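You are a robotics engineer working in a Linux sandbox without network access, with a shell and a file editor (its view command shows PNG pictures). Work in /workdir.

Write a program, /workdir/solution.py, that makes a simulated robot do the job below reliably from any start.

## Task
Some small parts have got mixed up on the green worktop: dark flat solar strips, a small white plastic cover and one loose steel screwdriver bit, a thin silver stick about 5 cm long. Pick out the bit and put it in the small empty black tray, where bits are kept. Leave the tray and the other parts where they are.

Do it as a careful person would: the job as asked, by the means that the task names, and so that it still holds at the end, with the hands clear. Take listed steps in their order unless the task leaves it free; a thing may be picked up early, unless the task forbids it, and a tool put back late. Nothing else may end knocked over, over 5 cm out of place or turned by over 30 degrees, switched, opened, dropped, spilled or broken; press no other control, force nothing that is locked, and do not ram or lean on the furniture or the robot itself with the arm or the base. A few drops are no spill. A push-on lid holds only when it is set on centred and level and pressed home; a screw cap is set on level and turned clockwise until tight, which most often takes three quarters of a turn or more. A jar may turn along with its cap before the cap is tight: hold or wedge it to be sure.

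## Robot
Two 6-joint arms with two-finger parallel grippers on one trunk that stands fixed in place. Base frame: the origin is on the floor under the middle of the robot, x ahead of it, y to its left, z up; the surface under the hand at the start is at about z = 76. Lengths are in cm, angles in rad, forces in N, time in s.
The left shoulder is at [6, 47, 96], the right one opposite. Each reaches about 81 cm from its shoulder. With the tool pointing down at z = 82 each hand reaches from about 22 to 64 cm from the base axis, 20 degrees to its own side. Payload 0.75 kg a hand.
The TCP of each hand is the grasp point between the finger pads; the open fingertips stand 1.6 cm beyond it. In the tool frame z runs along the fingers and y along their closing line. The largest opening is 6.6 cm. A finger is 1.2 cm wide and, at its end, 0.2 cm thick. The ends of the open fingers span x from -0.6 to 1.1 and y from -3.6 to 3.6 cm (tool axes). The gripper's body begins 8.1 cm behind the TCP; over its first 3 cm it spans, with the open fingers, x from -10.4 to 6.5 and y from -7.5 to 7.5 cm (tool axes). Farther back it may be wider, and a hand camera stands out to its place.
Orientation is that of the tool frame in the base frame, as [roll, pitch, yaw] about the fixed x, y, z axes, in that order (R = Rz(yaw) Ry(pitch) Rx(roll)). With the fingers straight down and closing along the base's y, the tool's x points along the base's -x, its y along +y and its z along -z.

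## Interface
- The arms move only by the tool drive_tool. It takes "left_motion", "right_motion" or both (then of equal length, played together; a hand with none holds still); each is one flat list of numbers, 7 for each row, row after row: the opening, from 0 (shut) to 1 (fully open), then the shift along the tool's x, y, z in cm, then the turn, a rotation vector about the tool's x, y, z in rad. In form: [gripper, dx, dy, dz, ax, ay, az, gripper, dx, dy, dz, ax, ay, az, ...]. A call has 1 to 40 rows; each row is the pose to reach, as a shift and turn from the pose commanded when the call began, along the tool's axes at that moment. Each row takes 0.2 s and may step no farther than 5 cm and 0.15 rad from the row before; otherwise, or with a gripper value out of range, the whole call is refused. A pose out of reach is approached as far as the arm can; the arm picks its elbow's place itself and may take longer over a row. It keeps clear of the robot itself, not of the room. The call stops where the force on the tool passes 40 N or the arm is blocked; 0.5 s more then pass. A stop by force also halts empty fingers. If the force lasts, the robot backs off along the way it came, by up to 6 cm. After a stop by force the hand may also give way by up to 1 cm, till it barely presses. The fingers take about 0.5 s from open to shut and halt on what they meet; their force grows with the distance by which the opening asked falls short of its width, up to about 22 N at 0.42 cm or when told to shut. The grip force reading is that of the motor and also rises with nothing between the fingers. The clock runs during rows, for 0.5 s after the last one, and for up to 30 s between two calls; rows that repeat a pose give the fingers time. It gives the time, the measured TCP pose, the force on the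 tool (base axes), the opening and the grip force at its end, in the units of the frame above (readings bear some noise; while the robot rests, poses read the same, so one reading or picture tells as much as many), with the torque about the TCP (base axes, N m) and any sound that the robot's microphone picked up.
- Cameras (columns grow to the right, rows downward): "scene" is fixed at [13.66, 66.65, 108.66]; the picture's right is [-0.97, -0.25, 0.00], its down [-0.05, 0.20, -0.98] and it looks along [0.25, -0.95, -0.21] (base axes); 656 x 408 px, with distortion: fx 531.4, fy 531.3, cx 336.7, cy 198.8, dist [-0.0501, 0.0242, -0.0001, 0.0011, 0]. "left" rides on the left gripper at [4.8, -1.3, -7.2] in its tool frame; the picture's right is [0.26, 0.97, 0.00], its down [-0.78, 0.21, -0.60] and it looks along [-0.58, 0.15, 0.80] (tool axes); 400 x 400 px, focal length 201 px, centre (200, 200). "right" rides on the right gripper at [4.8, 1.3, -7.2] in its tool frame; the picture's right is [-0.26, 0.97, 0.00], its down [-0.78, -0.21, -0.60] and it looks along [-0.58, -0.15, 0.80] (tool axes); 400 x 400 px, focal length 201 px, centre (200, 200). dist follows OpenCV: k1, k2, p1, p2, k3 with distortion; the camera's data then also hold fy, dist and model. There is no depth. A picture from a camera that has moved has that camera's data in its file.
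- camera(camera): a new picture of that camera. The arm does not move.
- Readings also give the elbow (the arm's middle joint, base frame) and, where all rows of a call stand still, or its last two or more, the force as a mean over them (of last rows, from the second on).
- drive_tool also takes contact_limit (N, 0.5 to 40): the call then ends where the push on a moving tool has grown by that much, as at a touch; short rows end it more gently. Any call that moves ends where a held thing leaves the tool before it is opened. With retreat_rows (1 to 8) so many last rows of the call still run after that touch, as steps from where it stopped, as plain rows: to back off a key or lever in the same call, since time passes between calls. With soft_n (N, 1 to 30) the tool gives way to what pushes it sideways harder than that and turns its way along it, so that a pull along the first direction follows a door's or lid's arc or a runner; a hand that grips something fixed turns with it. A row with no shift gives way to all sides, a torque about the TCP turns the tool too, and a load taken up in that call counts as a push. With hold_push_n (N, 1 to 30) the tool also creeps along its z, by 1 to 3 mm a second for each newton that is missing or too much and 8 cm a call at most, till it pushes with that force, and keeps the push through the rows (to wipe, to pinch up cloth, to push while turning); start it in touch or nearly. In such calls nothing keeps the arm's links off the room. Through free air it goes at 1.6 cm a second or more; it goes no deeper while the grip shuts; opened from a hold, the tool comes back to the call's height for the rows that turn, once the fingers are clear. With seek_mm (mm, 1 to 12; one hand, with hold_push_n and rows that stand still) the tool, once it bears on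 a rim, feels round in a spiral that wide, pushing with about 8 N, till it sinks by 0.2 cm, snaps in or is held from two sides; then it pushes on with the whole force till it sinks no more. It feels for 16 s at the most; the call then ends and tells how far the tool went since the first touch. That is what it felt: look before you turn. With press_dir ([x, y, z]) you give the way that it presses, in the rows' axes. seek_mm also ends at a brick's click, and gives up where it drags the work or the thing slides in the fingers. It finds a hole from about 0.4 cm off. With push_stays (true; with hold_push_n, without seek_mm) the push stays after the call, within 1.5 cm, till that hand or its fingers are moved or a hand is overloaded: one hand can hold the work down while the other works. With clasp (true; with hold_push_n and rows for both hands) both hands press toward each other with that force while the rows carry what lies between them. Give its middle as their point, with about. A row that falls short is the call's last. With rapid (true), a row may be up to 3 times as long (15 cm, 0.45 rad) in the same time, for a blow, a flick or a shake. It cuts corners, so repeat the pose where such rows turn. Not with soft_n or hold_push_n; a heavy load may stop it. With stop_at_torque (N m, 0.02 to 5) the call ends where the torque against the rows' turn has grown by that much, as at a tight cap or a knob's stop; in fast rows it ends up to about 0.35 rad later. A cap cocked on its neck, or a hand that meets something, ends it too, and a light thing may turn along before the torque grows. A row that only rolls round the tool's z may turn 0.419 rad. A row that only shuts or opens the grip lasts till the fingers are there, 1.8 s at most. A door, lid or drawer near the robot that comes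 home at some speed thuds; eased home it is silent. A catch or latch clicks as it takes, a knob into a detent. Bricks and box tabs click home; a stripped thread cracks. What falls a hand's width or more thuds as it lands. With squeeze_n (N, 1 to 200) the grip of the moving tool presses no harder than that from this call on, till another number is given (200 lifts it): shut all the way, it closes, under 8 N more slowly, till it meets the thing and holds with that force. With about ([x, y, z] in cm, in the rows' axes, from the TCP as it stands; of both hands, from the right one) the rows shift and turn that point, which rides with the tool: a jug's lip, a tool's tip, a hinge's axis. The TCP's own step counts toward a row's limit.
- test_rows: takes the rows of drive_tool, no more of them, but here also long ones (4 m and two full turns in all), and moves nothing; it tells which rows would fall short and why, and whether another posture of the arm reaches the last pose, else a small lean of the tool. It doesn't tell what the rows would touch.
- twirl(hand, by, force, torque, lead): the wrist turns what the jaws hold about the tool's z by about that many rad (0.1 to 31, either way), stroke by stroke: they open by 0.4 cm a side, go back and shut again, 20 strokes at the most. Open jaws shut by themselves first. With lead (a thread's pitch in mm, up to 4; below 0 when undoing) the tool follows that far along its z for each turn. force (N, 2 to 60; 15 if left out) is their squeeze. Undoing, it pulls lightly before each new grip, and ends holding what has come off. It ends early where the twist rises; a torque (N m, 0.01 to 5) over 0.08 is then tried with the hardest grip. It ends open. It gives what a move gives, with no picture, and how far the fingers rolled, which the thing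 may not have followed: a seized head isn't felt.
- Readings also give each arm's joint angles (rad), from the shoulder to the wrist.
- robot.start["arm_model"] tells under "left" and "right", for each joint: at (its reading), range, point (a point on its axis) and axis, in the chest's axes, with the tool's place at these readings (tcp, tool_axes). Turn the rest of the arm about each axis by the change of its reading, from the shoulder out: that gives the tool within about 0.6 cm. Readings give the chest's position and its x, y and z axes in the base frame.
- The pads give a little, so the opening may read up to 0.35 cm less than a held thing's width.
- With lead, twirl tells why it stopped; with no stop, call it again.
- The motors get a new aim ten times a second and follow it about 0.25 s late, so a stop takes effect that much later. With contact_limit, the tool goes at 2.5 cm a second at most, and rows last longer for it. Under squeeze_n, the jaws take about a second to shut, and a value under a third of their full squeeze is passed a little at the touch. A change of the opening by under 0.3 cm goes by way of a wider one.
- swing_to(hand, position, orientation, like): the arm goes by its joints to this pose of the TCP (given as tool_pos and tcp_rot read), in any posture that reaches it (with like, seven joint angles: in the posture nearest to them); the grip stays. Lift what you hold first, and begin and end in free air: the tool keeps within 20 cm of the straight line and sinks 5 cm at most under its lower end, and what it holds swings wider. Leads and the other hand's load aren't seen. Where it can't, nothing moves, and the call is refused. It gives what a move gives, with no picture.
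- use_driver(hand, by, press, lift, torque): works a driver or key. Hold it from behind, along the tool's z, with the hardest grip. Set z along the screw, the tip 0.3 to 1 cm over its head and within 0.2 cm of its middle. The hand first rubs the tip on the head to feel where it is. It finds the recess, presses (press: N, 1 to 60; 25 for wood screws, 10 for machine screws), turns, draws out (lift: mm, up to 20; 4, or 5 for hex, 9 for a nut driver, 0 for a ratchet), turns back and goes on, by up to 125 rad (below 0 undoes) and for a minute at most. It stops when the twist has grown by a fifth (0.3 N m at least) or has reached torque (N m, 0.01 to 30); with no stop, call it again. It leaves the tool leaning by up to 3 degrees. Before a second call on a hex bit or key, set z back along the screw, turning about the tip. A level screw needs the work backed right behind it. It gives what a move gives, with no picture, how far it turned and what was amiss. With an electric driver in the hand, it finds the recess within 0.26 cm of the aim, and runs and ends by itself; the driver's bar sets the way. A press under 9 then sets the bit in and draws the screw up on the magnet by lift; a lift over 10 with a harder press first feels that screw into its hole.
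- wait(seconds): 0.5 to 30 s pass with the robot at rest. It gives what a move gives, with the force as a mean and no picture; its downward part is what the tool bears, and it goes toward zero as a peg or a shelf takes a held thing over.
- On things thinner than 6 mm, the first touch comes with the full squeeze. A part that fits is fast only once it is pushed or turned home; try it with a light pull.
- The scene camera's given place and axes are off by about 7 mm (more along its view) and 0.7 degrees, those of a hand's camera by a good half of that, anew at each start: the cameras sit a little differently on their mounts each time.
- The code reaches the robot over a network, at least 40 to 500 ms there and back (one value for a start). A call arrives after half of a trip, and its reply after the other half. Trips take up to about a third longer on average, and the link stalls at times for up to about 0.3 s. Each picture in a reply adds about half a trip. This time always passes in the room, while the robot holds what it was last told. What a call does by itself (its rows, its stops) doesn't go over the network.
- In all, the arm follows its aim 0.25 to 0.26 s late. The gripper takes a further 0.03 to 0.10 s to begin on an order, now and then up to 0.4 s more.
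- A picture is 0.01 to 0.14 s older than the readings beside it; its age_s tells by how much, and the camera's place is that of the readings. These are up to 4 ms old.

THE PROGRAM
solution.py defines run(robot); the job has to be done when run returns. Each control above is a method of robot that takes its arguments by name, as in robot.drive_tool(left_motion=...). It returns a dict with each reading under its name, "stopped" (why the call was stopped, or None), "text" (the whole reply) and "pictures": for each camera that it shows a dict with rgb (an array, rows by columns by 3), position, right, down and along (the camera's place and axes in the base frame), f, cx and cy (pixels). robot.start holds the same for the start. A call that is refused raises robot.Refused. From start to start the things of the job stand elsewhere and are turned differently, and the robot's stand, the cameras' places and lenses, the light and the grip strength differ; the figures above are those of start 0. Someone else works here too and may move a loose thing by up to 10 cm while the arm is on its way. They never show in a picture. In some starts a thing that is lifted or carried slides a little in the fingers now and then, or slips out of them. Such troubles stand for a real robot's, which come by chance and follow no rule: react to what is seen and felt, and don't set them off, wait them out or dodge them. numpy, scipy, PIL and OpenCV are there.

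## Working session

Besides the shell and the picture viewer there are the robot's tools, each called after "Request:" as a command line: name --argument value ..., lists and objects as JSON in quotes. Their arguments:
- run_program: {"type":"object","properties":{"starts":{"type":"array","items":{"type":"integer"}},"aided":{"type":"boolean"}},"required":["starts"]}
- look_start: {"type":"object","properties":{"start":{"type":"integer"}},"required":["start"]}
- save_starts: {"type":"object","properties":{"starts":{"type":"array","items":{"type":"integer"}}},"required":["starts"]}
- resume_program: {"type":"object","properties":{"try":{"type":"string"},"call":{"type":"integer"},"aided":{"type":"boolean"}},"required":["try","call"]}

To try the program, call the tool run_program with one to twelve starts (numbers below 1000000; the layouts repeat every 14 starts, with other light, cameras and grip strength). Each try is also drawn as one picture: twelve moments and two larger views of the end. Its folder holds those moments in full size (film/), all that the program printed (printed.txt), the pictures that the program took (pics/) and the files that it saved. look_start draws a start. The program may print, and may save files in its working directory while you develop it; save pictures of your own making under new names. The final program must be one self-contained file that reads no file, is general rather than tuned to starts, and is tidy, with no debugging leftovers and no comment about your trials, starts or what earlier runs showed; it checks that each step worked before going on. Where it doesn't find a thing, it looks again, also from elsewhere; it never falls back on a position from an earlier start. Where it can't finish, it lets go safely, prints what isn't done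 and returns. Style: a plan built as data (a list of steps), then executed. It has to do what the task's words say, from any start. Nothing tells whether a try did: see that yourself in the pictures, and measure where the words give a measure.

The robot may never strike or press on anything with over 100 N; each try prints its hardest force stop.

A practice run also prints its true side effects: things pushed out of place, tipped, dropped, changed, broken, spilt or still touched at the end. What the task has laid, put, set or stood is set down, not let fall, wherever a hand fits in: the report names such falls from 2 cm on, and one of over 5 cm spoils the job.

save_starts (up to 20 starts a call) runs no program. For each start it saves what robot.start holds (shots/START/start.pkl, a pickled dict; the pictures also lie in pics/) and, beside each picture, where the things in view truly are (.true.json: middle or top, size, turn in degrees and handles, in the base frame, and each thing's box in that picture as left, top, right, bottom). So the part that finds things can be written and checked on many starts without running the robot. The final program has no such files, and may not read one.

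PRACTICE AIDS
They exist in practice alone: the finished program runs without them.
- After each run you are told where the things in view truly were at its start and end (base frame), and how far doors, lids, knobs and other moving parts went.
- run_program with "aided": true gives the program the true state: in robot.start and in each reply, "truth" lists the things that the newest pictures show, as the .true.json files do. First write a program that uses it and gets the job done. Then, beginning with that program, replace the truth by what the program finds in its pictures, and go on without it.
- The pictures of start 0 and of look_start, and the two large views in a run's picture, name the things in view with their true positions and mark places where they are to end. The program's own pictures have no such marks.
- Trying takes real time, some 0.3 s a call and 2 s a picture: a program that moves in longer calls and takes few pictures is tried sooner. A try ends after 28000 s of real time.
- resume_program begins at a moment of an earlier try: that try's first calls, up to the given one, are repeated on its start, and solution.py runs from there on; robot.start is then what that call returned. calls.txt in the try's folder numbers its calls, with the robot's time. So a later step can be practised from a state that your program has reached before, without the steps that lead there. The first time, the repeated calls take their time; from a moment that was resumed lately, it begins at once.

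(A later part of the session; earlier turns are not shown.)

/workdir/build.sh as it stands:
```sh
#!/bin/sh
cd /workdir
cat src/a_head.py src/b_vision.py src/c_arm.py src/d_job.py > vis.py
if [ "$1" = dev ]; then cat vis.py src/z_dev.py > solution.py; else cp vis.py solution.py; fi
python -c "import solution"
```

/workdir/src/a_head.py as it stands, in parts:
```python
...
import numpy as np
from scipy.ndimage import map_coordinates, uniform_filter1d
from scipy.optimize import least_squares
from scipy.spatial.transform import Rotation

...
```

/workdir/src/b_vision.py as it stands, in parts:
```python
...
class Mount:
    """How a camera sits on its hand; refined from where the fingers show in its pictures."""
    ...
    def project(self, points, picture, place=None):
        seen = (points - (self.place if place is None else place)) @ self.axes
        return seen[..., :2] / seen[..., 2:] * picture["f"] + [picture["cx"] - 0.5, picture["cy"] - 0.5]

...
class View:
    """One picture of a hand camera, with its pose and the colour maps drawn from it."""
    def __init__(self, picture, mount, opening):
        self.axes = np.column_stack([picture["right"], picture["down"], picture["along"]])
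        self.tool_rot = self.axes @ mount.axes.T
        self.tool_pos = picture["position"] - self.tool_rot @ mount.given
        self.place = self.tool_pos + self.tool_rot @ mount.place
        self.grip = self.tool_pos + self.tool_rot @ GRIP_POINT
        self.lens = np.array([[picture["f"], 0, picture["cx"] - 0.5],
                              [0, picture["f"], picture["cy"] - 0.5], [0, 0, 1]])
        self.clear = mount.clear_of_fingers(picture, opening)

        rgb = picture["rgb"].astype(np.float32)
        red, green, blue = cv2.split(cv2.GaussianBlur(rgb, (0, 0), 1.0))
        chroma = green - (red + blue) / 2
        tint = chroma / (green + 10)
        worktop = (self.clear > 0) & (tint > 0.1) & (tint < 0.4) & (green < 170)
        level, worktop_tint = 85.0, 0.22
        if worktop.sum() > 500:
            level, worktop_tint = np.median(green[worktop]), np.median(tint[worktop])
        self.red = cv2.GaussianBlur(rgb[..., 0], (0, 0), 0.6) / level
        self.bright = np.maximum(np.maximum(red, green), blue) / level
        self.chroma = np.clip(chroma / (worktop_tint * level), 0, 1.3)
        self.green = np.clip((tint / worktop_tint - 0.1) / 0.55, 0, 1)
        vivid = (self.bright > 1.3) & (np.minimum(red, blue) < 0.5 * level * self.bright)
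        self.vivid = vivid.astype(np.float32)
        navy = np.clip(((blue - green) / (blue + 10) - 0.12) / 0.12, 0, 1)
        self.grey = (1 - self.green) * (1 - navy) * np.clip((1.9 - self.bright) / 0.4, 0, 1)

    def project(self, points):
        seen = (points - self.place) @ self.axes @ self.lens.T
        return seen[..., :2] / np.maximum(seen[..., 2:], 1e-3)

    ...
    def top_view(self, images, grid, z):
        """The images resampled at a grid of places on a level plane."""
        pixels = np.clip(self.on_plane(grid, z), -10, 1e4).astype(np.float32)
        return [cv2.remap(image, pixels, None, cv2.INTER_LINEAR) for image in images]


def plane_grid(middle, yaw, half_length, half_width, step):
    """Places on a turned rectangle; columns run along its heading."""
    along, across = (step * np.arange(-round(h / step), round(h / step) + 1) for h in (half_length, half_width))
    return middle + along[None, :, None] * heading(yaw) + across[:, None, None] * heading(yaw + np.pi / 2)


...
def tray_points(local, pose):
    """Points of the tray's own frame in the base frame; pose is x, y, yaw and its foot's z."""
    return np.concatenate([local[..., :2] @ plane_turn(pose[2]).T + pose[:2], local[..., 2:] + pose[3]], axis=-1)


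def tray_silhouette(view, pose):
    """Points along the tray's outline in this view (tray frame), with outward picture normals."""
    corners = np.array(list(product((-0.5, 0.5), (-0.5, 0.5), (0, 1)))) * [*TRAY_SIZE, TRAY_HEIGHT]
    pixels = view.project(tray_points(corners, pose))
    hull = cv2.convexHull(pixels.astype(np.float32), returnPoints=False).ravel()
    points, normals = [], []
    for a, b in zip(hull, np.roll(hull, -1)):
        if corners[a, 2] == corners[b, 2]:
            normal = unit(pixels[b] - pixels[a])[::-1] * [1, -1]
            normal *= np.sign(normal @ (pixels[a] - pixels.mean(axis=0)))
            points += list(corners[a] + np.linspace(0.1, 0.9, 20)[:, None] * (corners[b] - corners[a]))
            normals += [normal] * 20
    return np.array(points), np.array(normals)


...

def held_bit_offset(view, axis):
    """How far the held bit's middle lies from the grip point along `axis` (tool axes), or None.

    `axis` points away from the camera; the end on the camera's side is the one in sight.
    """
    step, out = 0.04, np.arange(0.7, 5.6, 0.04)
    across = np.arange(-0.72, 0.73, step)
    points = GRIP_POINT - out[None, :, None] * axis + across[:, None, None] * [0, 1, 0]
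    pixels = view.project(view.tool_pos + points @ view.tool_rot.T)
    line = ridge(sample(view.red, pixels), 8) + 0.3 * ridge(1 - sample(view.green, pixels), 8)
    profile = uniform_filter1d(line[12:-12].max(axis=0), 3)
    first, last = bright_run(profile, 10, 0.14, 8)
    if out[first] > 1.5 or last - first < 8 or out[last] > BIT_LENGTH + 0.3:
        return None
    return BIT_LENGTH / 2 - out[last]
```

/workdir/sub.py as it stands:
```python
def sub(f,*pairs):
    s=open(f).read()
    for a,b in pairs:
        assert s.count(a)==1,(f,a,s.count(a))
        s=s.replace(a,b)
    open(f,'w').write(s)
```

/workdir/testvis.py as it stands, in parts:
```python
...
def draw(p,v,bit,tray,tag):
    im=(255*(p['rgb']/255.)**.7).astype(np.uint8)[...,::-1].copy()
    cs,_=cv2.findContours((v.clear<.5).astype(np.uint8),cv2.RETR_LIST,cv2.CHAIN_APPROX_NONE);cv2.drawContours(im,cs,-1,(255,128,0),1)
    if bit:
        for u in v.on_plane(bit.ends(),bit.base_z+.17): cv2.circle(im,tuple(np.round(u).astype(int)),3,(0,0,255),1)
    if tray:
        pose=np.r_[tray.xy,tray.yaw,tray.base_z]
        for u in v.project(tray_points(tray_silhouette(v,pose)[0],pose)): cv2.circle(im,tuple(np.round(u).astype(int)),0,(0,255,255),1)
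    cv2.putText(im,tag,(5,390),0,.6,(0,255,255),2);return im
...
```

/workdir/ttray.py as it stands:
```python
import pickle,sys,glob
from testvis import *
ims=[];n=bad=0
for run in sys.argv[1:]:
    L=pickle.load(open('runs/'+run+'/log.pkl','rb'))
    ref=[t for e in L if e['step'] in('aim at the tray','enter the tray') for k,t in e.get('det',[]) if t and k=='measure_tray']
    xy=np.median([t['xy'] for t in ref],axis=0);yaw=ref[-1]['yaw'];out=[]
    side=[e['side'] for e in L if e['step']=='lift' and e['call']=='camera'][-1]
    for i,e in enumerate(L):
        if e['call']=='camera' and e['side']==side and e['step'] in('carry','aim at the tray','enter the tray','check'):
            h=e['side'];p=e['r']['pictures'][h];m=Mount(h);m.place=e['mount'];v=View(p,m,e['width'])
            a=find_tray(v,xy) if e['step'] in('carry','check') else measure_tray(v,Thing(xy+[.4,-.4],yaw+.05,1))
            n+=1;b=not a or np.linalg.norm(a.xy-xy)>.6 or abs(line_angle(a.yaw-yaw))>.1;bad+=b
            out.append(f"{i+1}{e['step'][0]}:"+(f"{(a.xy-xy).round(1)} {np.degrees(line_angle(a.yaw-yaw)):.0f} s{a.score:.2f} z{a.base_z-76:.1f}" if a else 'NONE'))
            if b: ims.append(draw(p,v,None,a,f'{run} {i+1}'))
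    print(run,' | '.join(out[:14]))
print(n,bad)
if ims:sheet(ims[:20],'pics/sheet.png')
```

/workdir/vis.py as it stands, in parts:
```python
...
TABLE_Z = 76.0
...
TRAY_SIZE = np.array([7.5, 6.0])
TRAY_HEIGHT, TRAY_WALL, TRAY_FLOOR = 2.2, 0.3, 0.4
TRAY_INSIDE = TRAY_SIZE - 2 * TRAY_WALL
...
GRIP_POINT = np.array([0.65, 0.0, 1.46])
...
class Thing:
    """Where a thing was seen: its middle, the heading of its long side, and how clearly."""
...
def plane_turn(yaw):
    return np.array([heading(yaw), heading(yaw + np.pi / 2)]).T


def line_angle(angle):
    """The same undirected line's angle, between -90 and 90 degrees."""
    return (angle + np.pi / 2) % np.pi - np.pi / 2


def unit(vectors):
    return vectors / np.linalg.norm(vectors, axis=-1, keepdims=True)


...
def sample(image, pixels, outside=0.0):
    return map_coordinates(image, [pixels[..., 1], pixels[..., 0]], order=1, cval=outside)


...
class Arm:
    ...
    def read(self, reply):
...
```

View /workdir/pics/a.png

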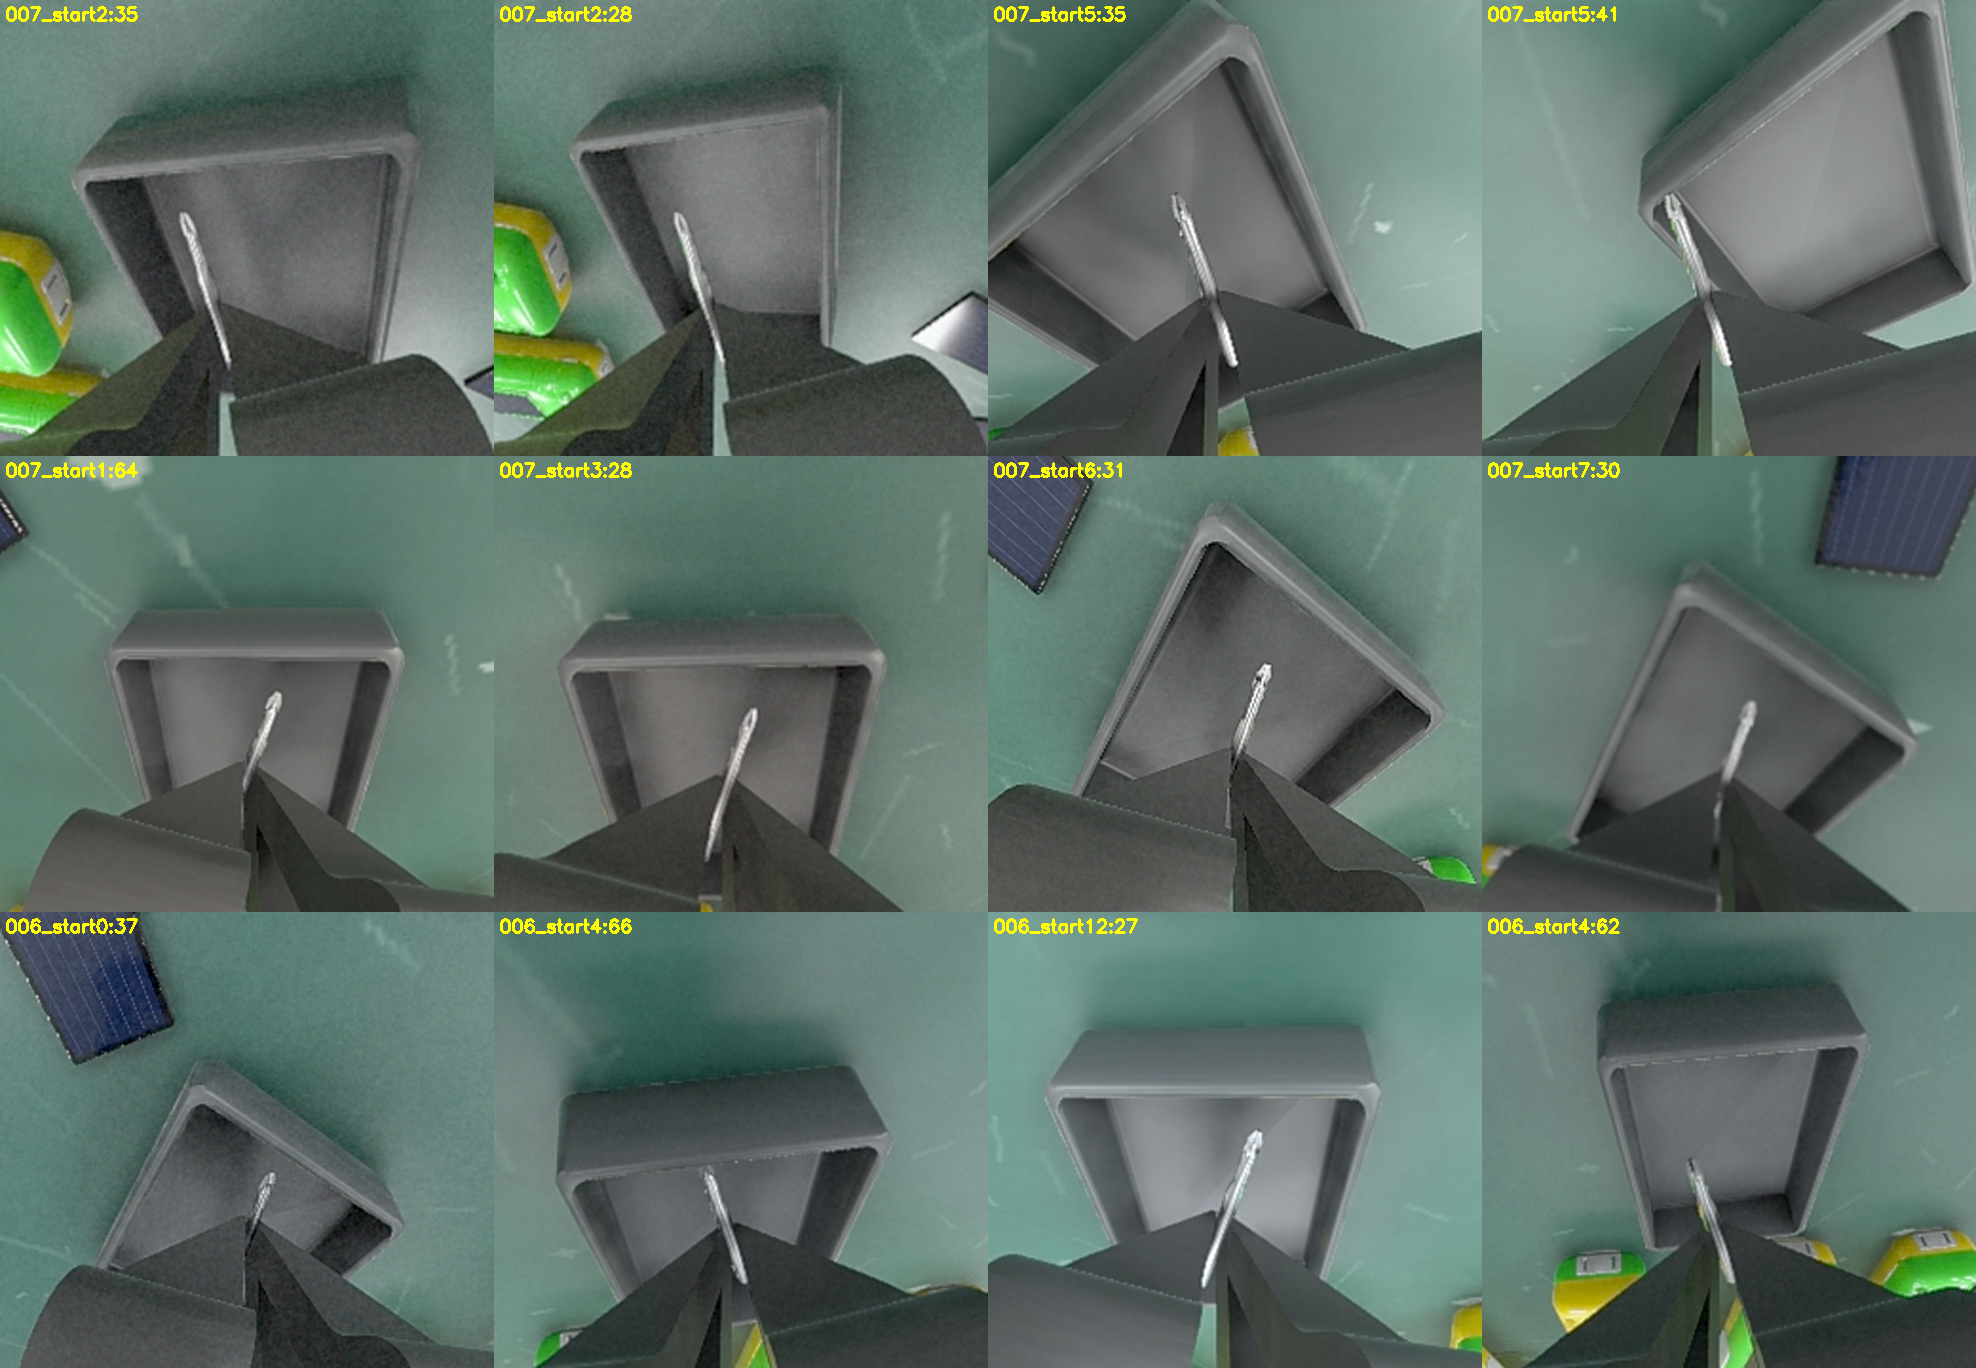

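```bash
cd /workdir && python - <<'E'
s=open('src/b_vision.py').read()
a=s.index('def tray_silhouette');b=s.index('def held_bit_offset')
new='''def tray_edges(view, pose):
    """The tray's edges in this view: points (tray frame), outward picture normals, and their kinds.

    A wall that faces the camera shows its foot against the worktop and its inner lip against
    the floor; any other wall shows its rim against the worktop.
    """
    camera = (view.place[:2] - pose[:2]) @ plane_turn(pose[2])
    points, outward, kinds = [], [], []
    for out, along in (np.eye(3)[axes] * sign for axes in ([0, 1], [1, 0]) for sign in (-1, 1)):
        half, length = np.abs(out[:2]) @ TRAY_SIZE / 2, np.abs(along[:2]) @ TRAY_SIZE
        edges = [("rim", half, TRAY_HEIGHT)]
        if camera @ out[:2] > half:
            edges = [("foot", half, 0), ("lip", half - TRAY_WALL, TRAY_HEIGHT)]
        for kind, distance, z in edges:
            points.append(out * distance + [0, 0, z] + np.linspace(-0.4, 0.4, 20)[:, None] * length * along)
            outward.append(out)
            kinds.append(kind)
    points = np.array(points)
    pixels, beyond = (view.project(tray_points(p, pose)) for p in (points, points + 0.1 * np.array(outward)[:, None]))
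    normals = unit(pixels[:, -1:] - pixels[:, :1])[..., ::-1] * [1, -1]
    return points, normals * np.sign(((beyond - pixels) * normals).sum(axis=-1, keepdims=True)), np.array(kinds)


def measure_tray(view, rough):
    """Fit the tray's edges to those in the picture; None if they do not match."""
    pose = np.array([*rough.xy, rough.yaw, TABLE_Z])
    bounds = np.array([-1, 1])[:, None] * [np.inf, np.inf, np.inf, 0.9] + [0, 0, 0, TABLE_Z]
    scale = view.lens[0, 0] / np.linalg.norm(np.append(rough.xy, TABLE_Z + TRAY_HEIGHT) - view.place)
    gap = max(1.5, 0.17 * scale)
    colour = cv2.GaussianBlur((view.chroma + 2 * view.green) / 3, (0, 0), gap / 3)
    for reach, lip_reach in scale * np.array([(1.3, 0), (0.9, 0), (0.5, 0.8), (0.3, 0.4), (0.2, 0.2)]):
        points, normals, kinds = tray_edges(view, pose)
        pixels, lips = view.project(tray_points(points, pose)), kinds == "lip"
        steps = np.linspace(-1, 1, 81) * np.where(lips, lip_reach, max(reach, 3))[:, None, None]
        trail, across = pixels[:, :, None] + steps[..., None] * normals[:, :, None], normals[:, :, None]
        outside, inside = trail + gap * across, trail - gap * across
        edge = (sample(colour, outside) - sample(colour, inside)) * (1 - sample(view.vivid, outside))
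        shading = np.abs(sample(view.shade, trail + across) - sample(view.shade, trail - across))
        edge[lips] = LIPGAIN * uniform_filter1d(np.minimum(shading[lips], LIPCAP), 7, axis=1) * (lip_reach > 0)
        edge *= sample(view.clear, outside) * sample(view.clear, inside)
        found = edge.max(axis=-1) > 0.2
        if found.sum() < 20:
            return None
        edges = np.take_along_axis(trail, edge.argmax(axis=-1)[..., None, None], axis=2)[:, :, 0]
        weights = found * np.where((kinds == "foot") & (lip_reach > 0), FOOTW, 1.0)[:, None]

        def apart(trial):
            return ((view.project(tray_points(points, trial)) - edges) * normals).sum(axis=-1)

        def misfit(trial):
            return np.append(apart(trial) * weights, [*(trial[:2] - rough.xy) / 3, (trial[3] - TABLE_Z) * 2])

        pose = least_squares(misfit, pose, bounds=bounds, loss="cauchy", f_scale=max(1.0, reach / 4)).x
    matched = found & (np.abs(apart(pose)) < max(1.5, 0.2 * scale))
    spread = np.linalg.eigvalsh(normals[matched].T @ normals[matched])[0]
    walls = matched[~lips].copy()
    walls[kinds[~lips] == "foot"] |= matched[lips]
    visible = (sample(view.clear, pixels[~lips]) > 0.5).sum()
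    floor = plane_grid(pose[:2], pose[2], *(TRAY_INSIDE / 2), 0.25)
    grey, clear = view.top_view((view.grey, view.clear), floor, pose[3] + TRAY_HEIGHT)
    filled = (grey * clear).sum() / max(clear.sum(), 1)
    if walls.sum() < max(24, 0.55 * visible) or spread < 4 or filled < 0.7:
        return None
    return Thing(pose[:2], line_angle(pose[2]), filled * walls.mean(), TRAY_SIZE[0], pose[3])


LIPGAIN, LIPCAP, FOOTW = 4, 0.3, 0.3


'''
s=s[:a]+new+s[b:]
s=s.replace("        self.grip = self.tool_pos + self.tool_rot @ GRIP_POINT\n","")
s=s.replace("        self.bright = np","        self.shade = np.log(cv2.GaussianBlur(rgb.mean(axis=-1), (0, 0), 0.6) + 0.1 * level)\n        self.bright = np")
open('src/b_vision.py','w').write(s)
s=open('testvis.py').read()
s=s.replace("tray_silhouette(v,pose)[0],pose))","tray_edges(v,pose)[0].reshape(-1,3),pose))")
open('testvis.py','w').write(s)
s=open('ttray.py').read()
s=s.replace("if b: ims.append(draw(p,v,None,a,f'{run} {i+1}'))","if b or (e['step'][0]=='e' and len(out)<8): ims.append(draw(p,v,None,a,f'{run} {i+1}'))")
open('ttray.py','w').write(s)
E
./build.sh dev && python ttray.py 006_start0 006_start4 006_start12 007_start1 007_start2 007_start3 007_start5 007_start6 007_start7
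```

```text
006_start0 25c:[-0.1  0.3] 0 s0.59 z-0.3 | 28c:[-0.4  0.1] -2 s0.61 z0.1 | 30c:[-0.2  0.1] -2 s0.54 z-0.3 | 33a:[-0.1  0.1] -0 s0.67 z-0.3 | 35a:[-0.5  0.1] 0 s0.51 z0.4 | 37e:[-0.1  0. ] 0 s0.53 z-0.2 | 49c:[0.1 0.1] -1 s0.83 z-0.1
006_start4 62c:[-0.3 -0. ] -0 s0.71 z-0.4 | 64a:[-0.3 -0. ] -0 s0.70 z-0.4 | 66e:[-0.3 -0. ] 0 s0.50 z-0.4 | 77c:[-0.2 -0.4] -0 s0.94 z-0.5
006_start12 23c:[-0.3  0.2] 1 s0.80 z-0.1 | 25a:[-0.1  0.1] -0 s0.63 z-0.2 | 27e:[-0. -0.] -0 s0.55 z-0.2 | 40c:[0.1 0.4] 1 s0.95 z-0.2
007_start1 60c:[-0.3  0.1] 0 s0.61 z-0.3 | 62a:[-0.1 -0. ] -1 s0.66 z-0.3 | 64e:[-0.  0.] -1 s0.54 z-0.3 | 74c:[-0.4  0.4] -0 s0.97 z-0.3
007_start2 25c:NONE | 28c:[-0.1 -0.5] 0 s0.62 z0.1 | 31a:[-0.1 -0.4] -0 s0.63 z0.1 | 33a:[-0.  -0.2] 0 s0.57 z-0.2 | 35e:[-0.4  0.5] 4 s0.32 z-0.1 | 38c:[ 0.1 -0.4] 0 s0.65 z-0.1 | 40a:[ 0.1 -0.3] -0 s0.59 z-0.1 | 42e:[-0.  -0.1] 0 s0.49 z-0.1 | 45c:[ 0.1 -0.4] -0 s0.56 z-0.1 | 47a:[ 0.1 -0.4] -0 s0.62 z-0.1 | 49e:[-0.4  0.7] 4 s0.40 z-0.1 | 52c:[ 0.1 -0.4] 0 s0.57 z-0.1 | 54a:[ 0.1 -0.2] 0 s0.59 z-0.2 | 56e:[0.1 0.1] -4 s0.46 z-0.2
007_start3 24c:[-0.3 -0.1] -0 s0.63 z-0.2 | 26a:[-0.1 -0. ] -1 s0.66 z-0.2 | 28e:[-0. -0.] -1 s0.54 z-0.1 | 38c:[-0.4 -0.4] 0 s0.92 z-0.1
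007_start5 24c:[-0.3 -0.2] 0 s0.64 z0.2 | 27c:[-0.3 -0.1] 0 s0.49 z0.0 | 29c:[-0.4 -0.2] 0 s0.62 z0.3 | 31a:[-0.1 -0.2] -0 s0.66 z0.2 | 33a:[-0.1 -0.2] -0 s0.61 z0.2 | 35e:[-0.1 -0.2] -0 s0.56 z0.2 | 38c:[0.2 0.6] -1 s0.56 z0.3 | 41a:[0.4 0.7] 1 s0.53 z0.2 | 43c:[-0.3  0.2] 1 s0.53 z-0.5 | 45c:[0.2 0.4] -0 s0.53 z0.2 | 48c:[-0.2  0.1] 0 s0.53 z-0.4 | 50c:[-0.4 -0.2] 0 s0.63 z0.3 | 53c:[-0.2  0.3] 1 s0.50 z-0.6 | 55c:[-0.4 -0.2] 0 s0.63 z0.3
007_start6 27c:[-0.3  0. ] -4 s0.49 z-0.5 | 29a:[-0.1  0.1] -1 s0.60 z-0.3 | 31e:[-0.  0.] -1 s0.56 z-0.3 | 42c:[-0.   0.4] -1 s0.91 z-0.8
007_start7 26c:[-0.1  0.1] -1 s0.72 z-0.4 | 28a:[-0.1  0. ] -0 s0.62 z-0.4 | 30e:[-0.1 -0. ] -1 s0.60 z-0.3 | 40c:[-0.4  0.2] -0 s0.93 z-0.3
72 5
```

View /workdir/pics/sheet.png

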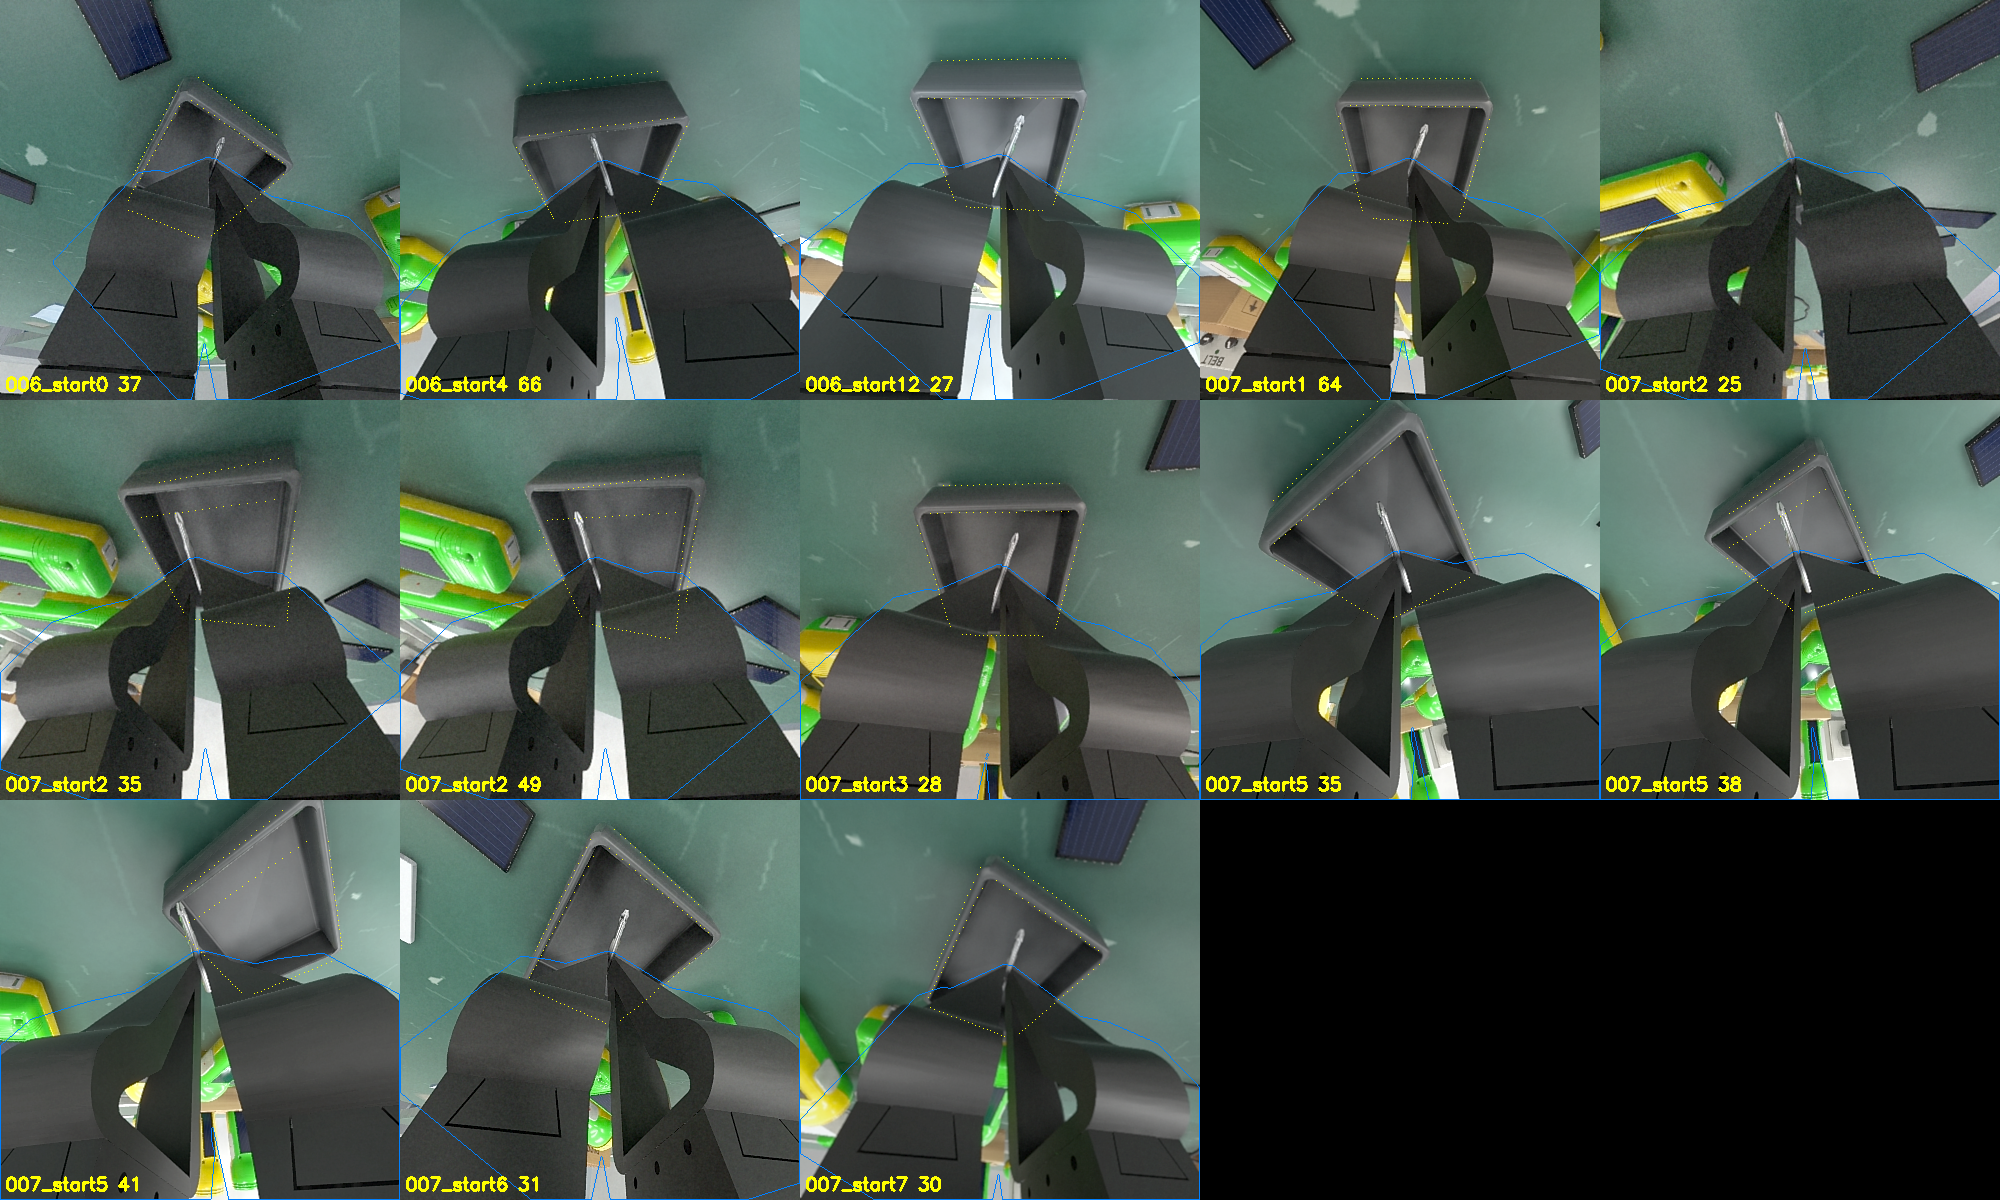

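```bash
cd /workdir && python - <<'E'
s=open('src/b_vision.py').read()
a=s.index('def measure_tray');b=s.index('def held_bit_offset')
new='''def edge_strength(view, trail, normals, lips, gap):
    """How much each pixel of the trails across the tray's edges looks like that edge, from 0 to 1."""
    across = normals[:, :, None]
    colour = cv2.GaussianBlur((view.chroma + 2 * view.green) / 3, (0, 0), gap / 3)
    outside, inside = trail + gap * across, trail - gap * across
    strength = (sample(colour, outside) - sample(colour, inside)) * (1 - sample(view.vivid, outside)) / 0.5
    shading = sample(view.shade, (trail + across)[lips]) - sample(view.shade, (trail - across)[lips])
    shading = np.abs(uniform_filter1d(shading, 3, axis=1))
    shading -= np.median(shading, axis=-1, keepdims=True)
    strength[lips] = np.minimum(shading / LIPCAP, 1) * (1 - sample(colour, outside[lips]))
    return np.clip(strength, 0, 1) * sample(view.clear, outside) * sample(view.clear, inside)


def measure_tray(view, rough):
    """The pose near `rough` at which the tray's edges match the picture best; None if they do not."""
    pose = np.array([*rough.xy, rough.yaw, TABLE_Z])
    sight = np.append(rough.xy, TABLE_Z + TRAY_HEIGHT) - view.place
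    scale = view.lens[0, 0] / np.linalg.norm(sight)
    ways = np.array([[1, 0, 0, 0], [0, 1, 0, 0], [0, 0, 0.22, 0], [*1.5 * sight[:2] / sight[2], 0, 1.5]])
    trials = np.array(list(product(range(-5, 6), range(-5, 6), range(-3, 4), range(-2, 3))))
    offsets = np.linspace(-2.5, 2.5, 201) * scale
    for step in (0.28, 0.14, 0.07, 0.03):
        points, normals, kinds = tray_edges(view, pose)
        pixels, lips = view.project(tray_points(points, pose)), kinds == "lip"
        trail = pixels[:, :, None] + offsets[:, None] * normals[:, :, None]
        strength = edge_strength(view, trail, normals, lips, max(1.5, 0.17 * scale))
        weights = np.where(kinds == "foot", FOOTW, 1.0)[:, None, None]
        blurred = weights * uniform_filter1d(maximum_filter1d(strength, int(25 * step) * 2 + 1), 3)
        moved = np.array([view.project(tray_points(points, pose + step * way)) for way in ways])
        shifts = np.tensordot(trials, ((moved - pixels) * normals).sum(axis=-1), 1)
        index = np.clip(np.round((shifts - offsets[0]) / (offsets[1] - offsets[0])).astype(int), 0, len(offsets) - 1)
        poses = pose + step * trials @ ways
        scores = (np.take_along_axis(blurred, index.transpose(1, 2, 0), axis=-1).sum(axis=(0, 1))
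                  - ZW * (poses[:, 3] - TABLE_Z) ** 2 - 0.5 * ((poses[:, :2] - rough.xy) ** 2).sum(axis=1))
        pose = poses[scores.argmax()]
    LAST[:] = [scores.max()]
    matched = strength[..., np.abs(offsets) < max(1.0, 0.1 * scale)].max(axis=-1) > 0.4
    spread = np.linalg.eigvalsh(normals[matched].T @ normals[matched])[0]
    walls = matched[~lips]
    walls[kinds[~lips] == "foot"] |= matched[lips]
    visible = (sample(view.clear, pixels[~lips]) > 0.5).sum()
    floor = plane_grid(pose[:2], pose[2], *(TRAY_INSIDE / 2), 0.25)
    grey, clear = view.top_view((view.grey, view.clear), floor, pose[3] + TRAY_HEIGHT)
    filled = (grey * clear).sum() / max(clear.sum(), 1)
    if walls.sum() < max(24, 0.55 * visible) or spread < 4 or filled < 0.7:
        return None
    return Thing(pose[:2], line_angle(pose[2]), filled * walls.mean(), TRAY_SIZE[0], pose[3])


LIPCAP, FOOTW, ZW, LAST, FOOTIN, LIPIN = 0.12, 0.5, 4.0, [], 0.0, 0.3


'''
s=s[:a]+new+s[b:]
s=s.replace('[("foot", half, 0), ("lip", half - TRAY_WALL, TRAY_HEIGHT)]','[("foot", half - FOOTIN, 0), ("lip", half - LIPIN, TRAY_HEIGHT)]')
open('src/b_vision.py','w').write(s)
from sub import sub
sub('src/a_head.py',("import map_coordinates, uniform_filter1d\nfrom scipy.optimize import least_squares\n","import map_coordinates, maximum_filter1d, uniform_filter1d\n"))
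E
./build.sh dev && time python ttray.py 006_start0 006_start4 006_start12 007_start1 007_start2 007_start3 007_start5 007_start6 007_start7
cat > tgeo.py <<'E'
import pickle,vis
from testvis import *
V=[]
for run in '006_start0 006_start4 006_start12 007_start1 007_start2 007_start3 007_start5 007_start6 007_start7'.split():
    L=pickle.load(open('runs/'+run+'/log.pkl','rb'));n=0
    for e in L:
        if e['call']=='camera' and e['step'] in('aim at the tray','enter the tray','check') and n<3:
            t=[t for k,t in e.get('det',[]) if t and 'tray' in k]
            if t:
                h=e['side'];p=e['r']['pictures'][h];m=Mount(h);m.place=e['mount'];V.append((View(p,m,e['width']),Thing(**t[-1])));n+=1
for vis.LIPIN in(.25,.3,.35,.4,.45,.5):
    o=[]
    for vis.FOOTIN in(0,.1,.2,.3,.4):
        s=0
        for v,t in V: measure_tray(v,t);s+=vis.LAST[0]
        o.append(s/len(V))
    print(vis.LIPIN,np.array(o))
E
python tgeo.py
```

```text
006_start0 25c:[0.  0.1] -0 s0.59 z-0.4 | 28c:[-0.   0.2] 1 s0.69 z-0.4 | 30c:[-0.1  0.1] -1 s0.55 z-0.4 | 33a:[-0.1  0. ] 0 s0.67 z-0.5 | 35a:[-0.1  0.1] 0 s0.59 z-0.3 | 37e:[-0.1  0. ] -1 s0.53 z-0.2 | 49c:[ 0.3 -0.1] 0 s0.82 z-0.6
006_start4 62c:[-0.2 -0. ] -0 s0.72 z-0.5 | 64a:[-0.3 -0. ] -0 s0.71 z-0.5 | 66e:[-0. -0.] -0 s0.48 z-0.4 | 77c:[-0.3 -0.5] -0 s0.93 z-0.3
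006_start12 23c:[-0.1  0.2] 1 s0.80 z-0.3 | 25a:[-0.1  0.1] -0 s0.69 z-0.3 | 27e:[-0.3  0.1] 0 s0.56 z-0.1 | 40c:[0.2 0.4] -0 s0.98 z-0.4
007_start1 60c:[-0.1  0. ] -2 s0.60 z-0.1 | 62a:[-0.1 -0. ] -2 s0.64 z-0.2 | 64e:[0. 0.] -1 s0.52 z-0.3 | 74c:[-0.1  0.3] -1 s0.96 z-0.6
007_start2 25c:NONE | 28c:[ 0.7 -0.3] -87 s0.69 z-1.6 | 31a:[-0.  -0.2] 0 s0.70 z-0.0 | 33a:[-0.  -0.1] -0 s0.55 z-0.3 | 35e:[-0.  -0.1] -0 s0.48 z-0.0 | 38c:[ 0.1 -0.4] 0 s0.63 z0.0 | 40a:[ 0.  -0.2] -0 s0.61 z-0.1 | 42e:[-0.  -0.1] 0 s0.49 z-0.0 | 45c:[ 0.1 -0.4] 0 s0.56 z-0.1 | 47a:[ 0.1 -0.2] -0 s0.61 z-0.1 | 49e:[ 0.  -0.1] 0 s0.49 z-0.0 | 52c:[ 0.1 -0.4] 0 s0.58 z0.0 | 54a:[ 0.1 -0.2] -0 s0.60 z-0.1 | 56e:[-0.  -0.1] -0 s0.50 z-0.1
007_start3 24c:[-0.2 -0.1] -0 s0.68 z-0.2 | 26a:[-0.1 -0.1] -1 s0.65 z-0.1 | 28e:[-0.1 -0.1] -1 s0.54 z-0.1 | 38c:[-0.2 -0.4] -1 s0.94 z-0.4
007_start5 24c:[ 0.2 -0.7] 90 s0.72 z-1.5 | 27c:[-0.2 -0.2] 1 s0.53 z0.1 | 29c:[ 0.2 -0.8] -89 s0.70 z-1.5 | 31a:[-0.1 -0.1] -0 s0.66 z0.2 | 33a:[-0.1 -0.2] -1 s0.61 z0.1 | 35e:[-0.1 -0.1] -0 s0.55 z0.1 | 38c:[ 0.2 -0.8] -89 s0.64 z-1.4 | 41a:[-0.3 -0.3] 0 s0.58 z0.3 | 43c:[-0.  -0.3] -89 s0.57 z-1.5 | 45c:[ 0.2 -0.7] -89 s0.68 z-1.5 | 48c:[-0.3 -0.2] 2 s0.51 z0.2 | 50c:[ 0.2 -0.8] -90 s0.69 z-1.5 | 53c:[-0.3 -0.1] 2 s0.52 z0.1 | 55c:[ 0.2 -0.8] -89 s0.70 z-1.6
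007_start6 27c:[-0.1  0. ] -1 s0.54 z-0.5 | 29a:[-0.1  0.1] -0 s0.60 z-0.1 | 31e:[-0.  0.] -1 s0.50 z-0.2 | 42c:[-0.1  0.4] -0 s0.90 z-0.6
007_start7 26c:[-0.1  0.1] -1 s0.72 z-0.5 | 28a:[-0.1 -0. ] -0 s0.61 z-0.5 | 30e:[-0.1 -0. ] -0 s0.59 z-0.3 | 40c:[-0.2  0.2] -0 s0.94 z-0.4
72 13
0.25 [59.28 60.79 61.09 59.77 58.78]
0.3 [58.26 60.21 61.38 60.88 59.8 ]
0.35 [57.21 59.62 61.31 61.63 60.23]
0.4 [56.28 58.86 60.94 61.8  60.96]
0.45 [55.55 57.46 59.65 61.24 61.46]
0.5 [54.65 55.97 57.89 60.1  61.44]
real	0m10.065s
user	0m18.943s
sys	0m0.830s
```

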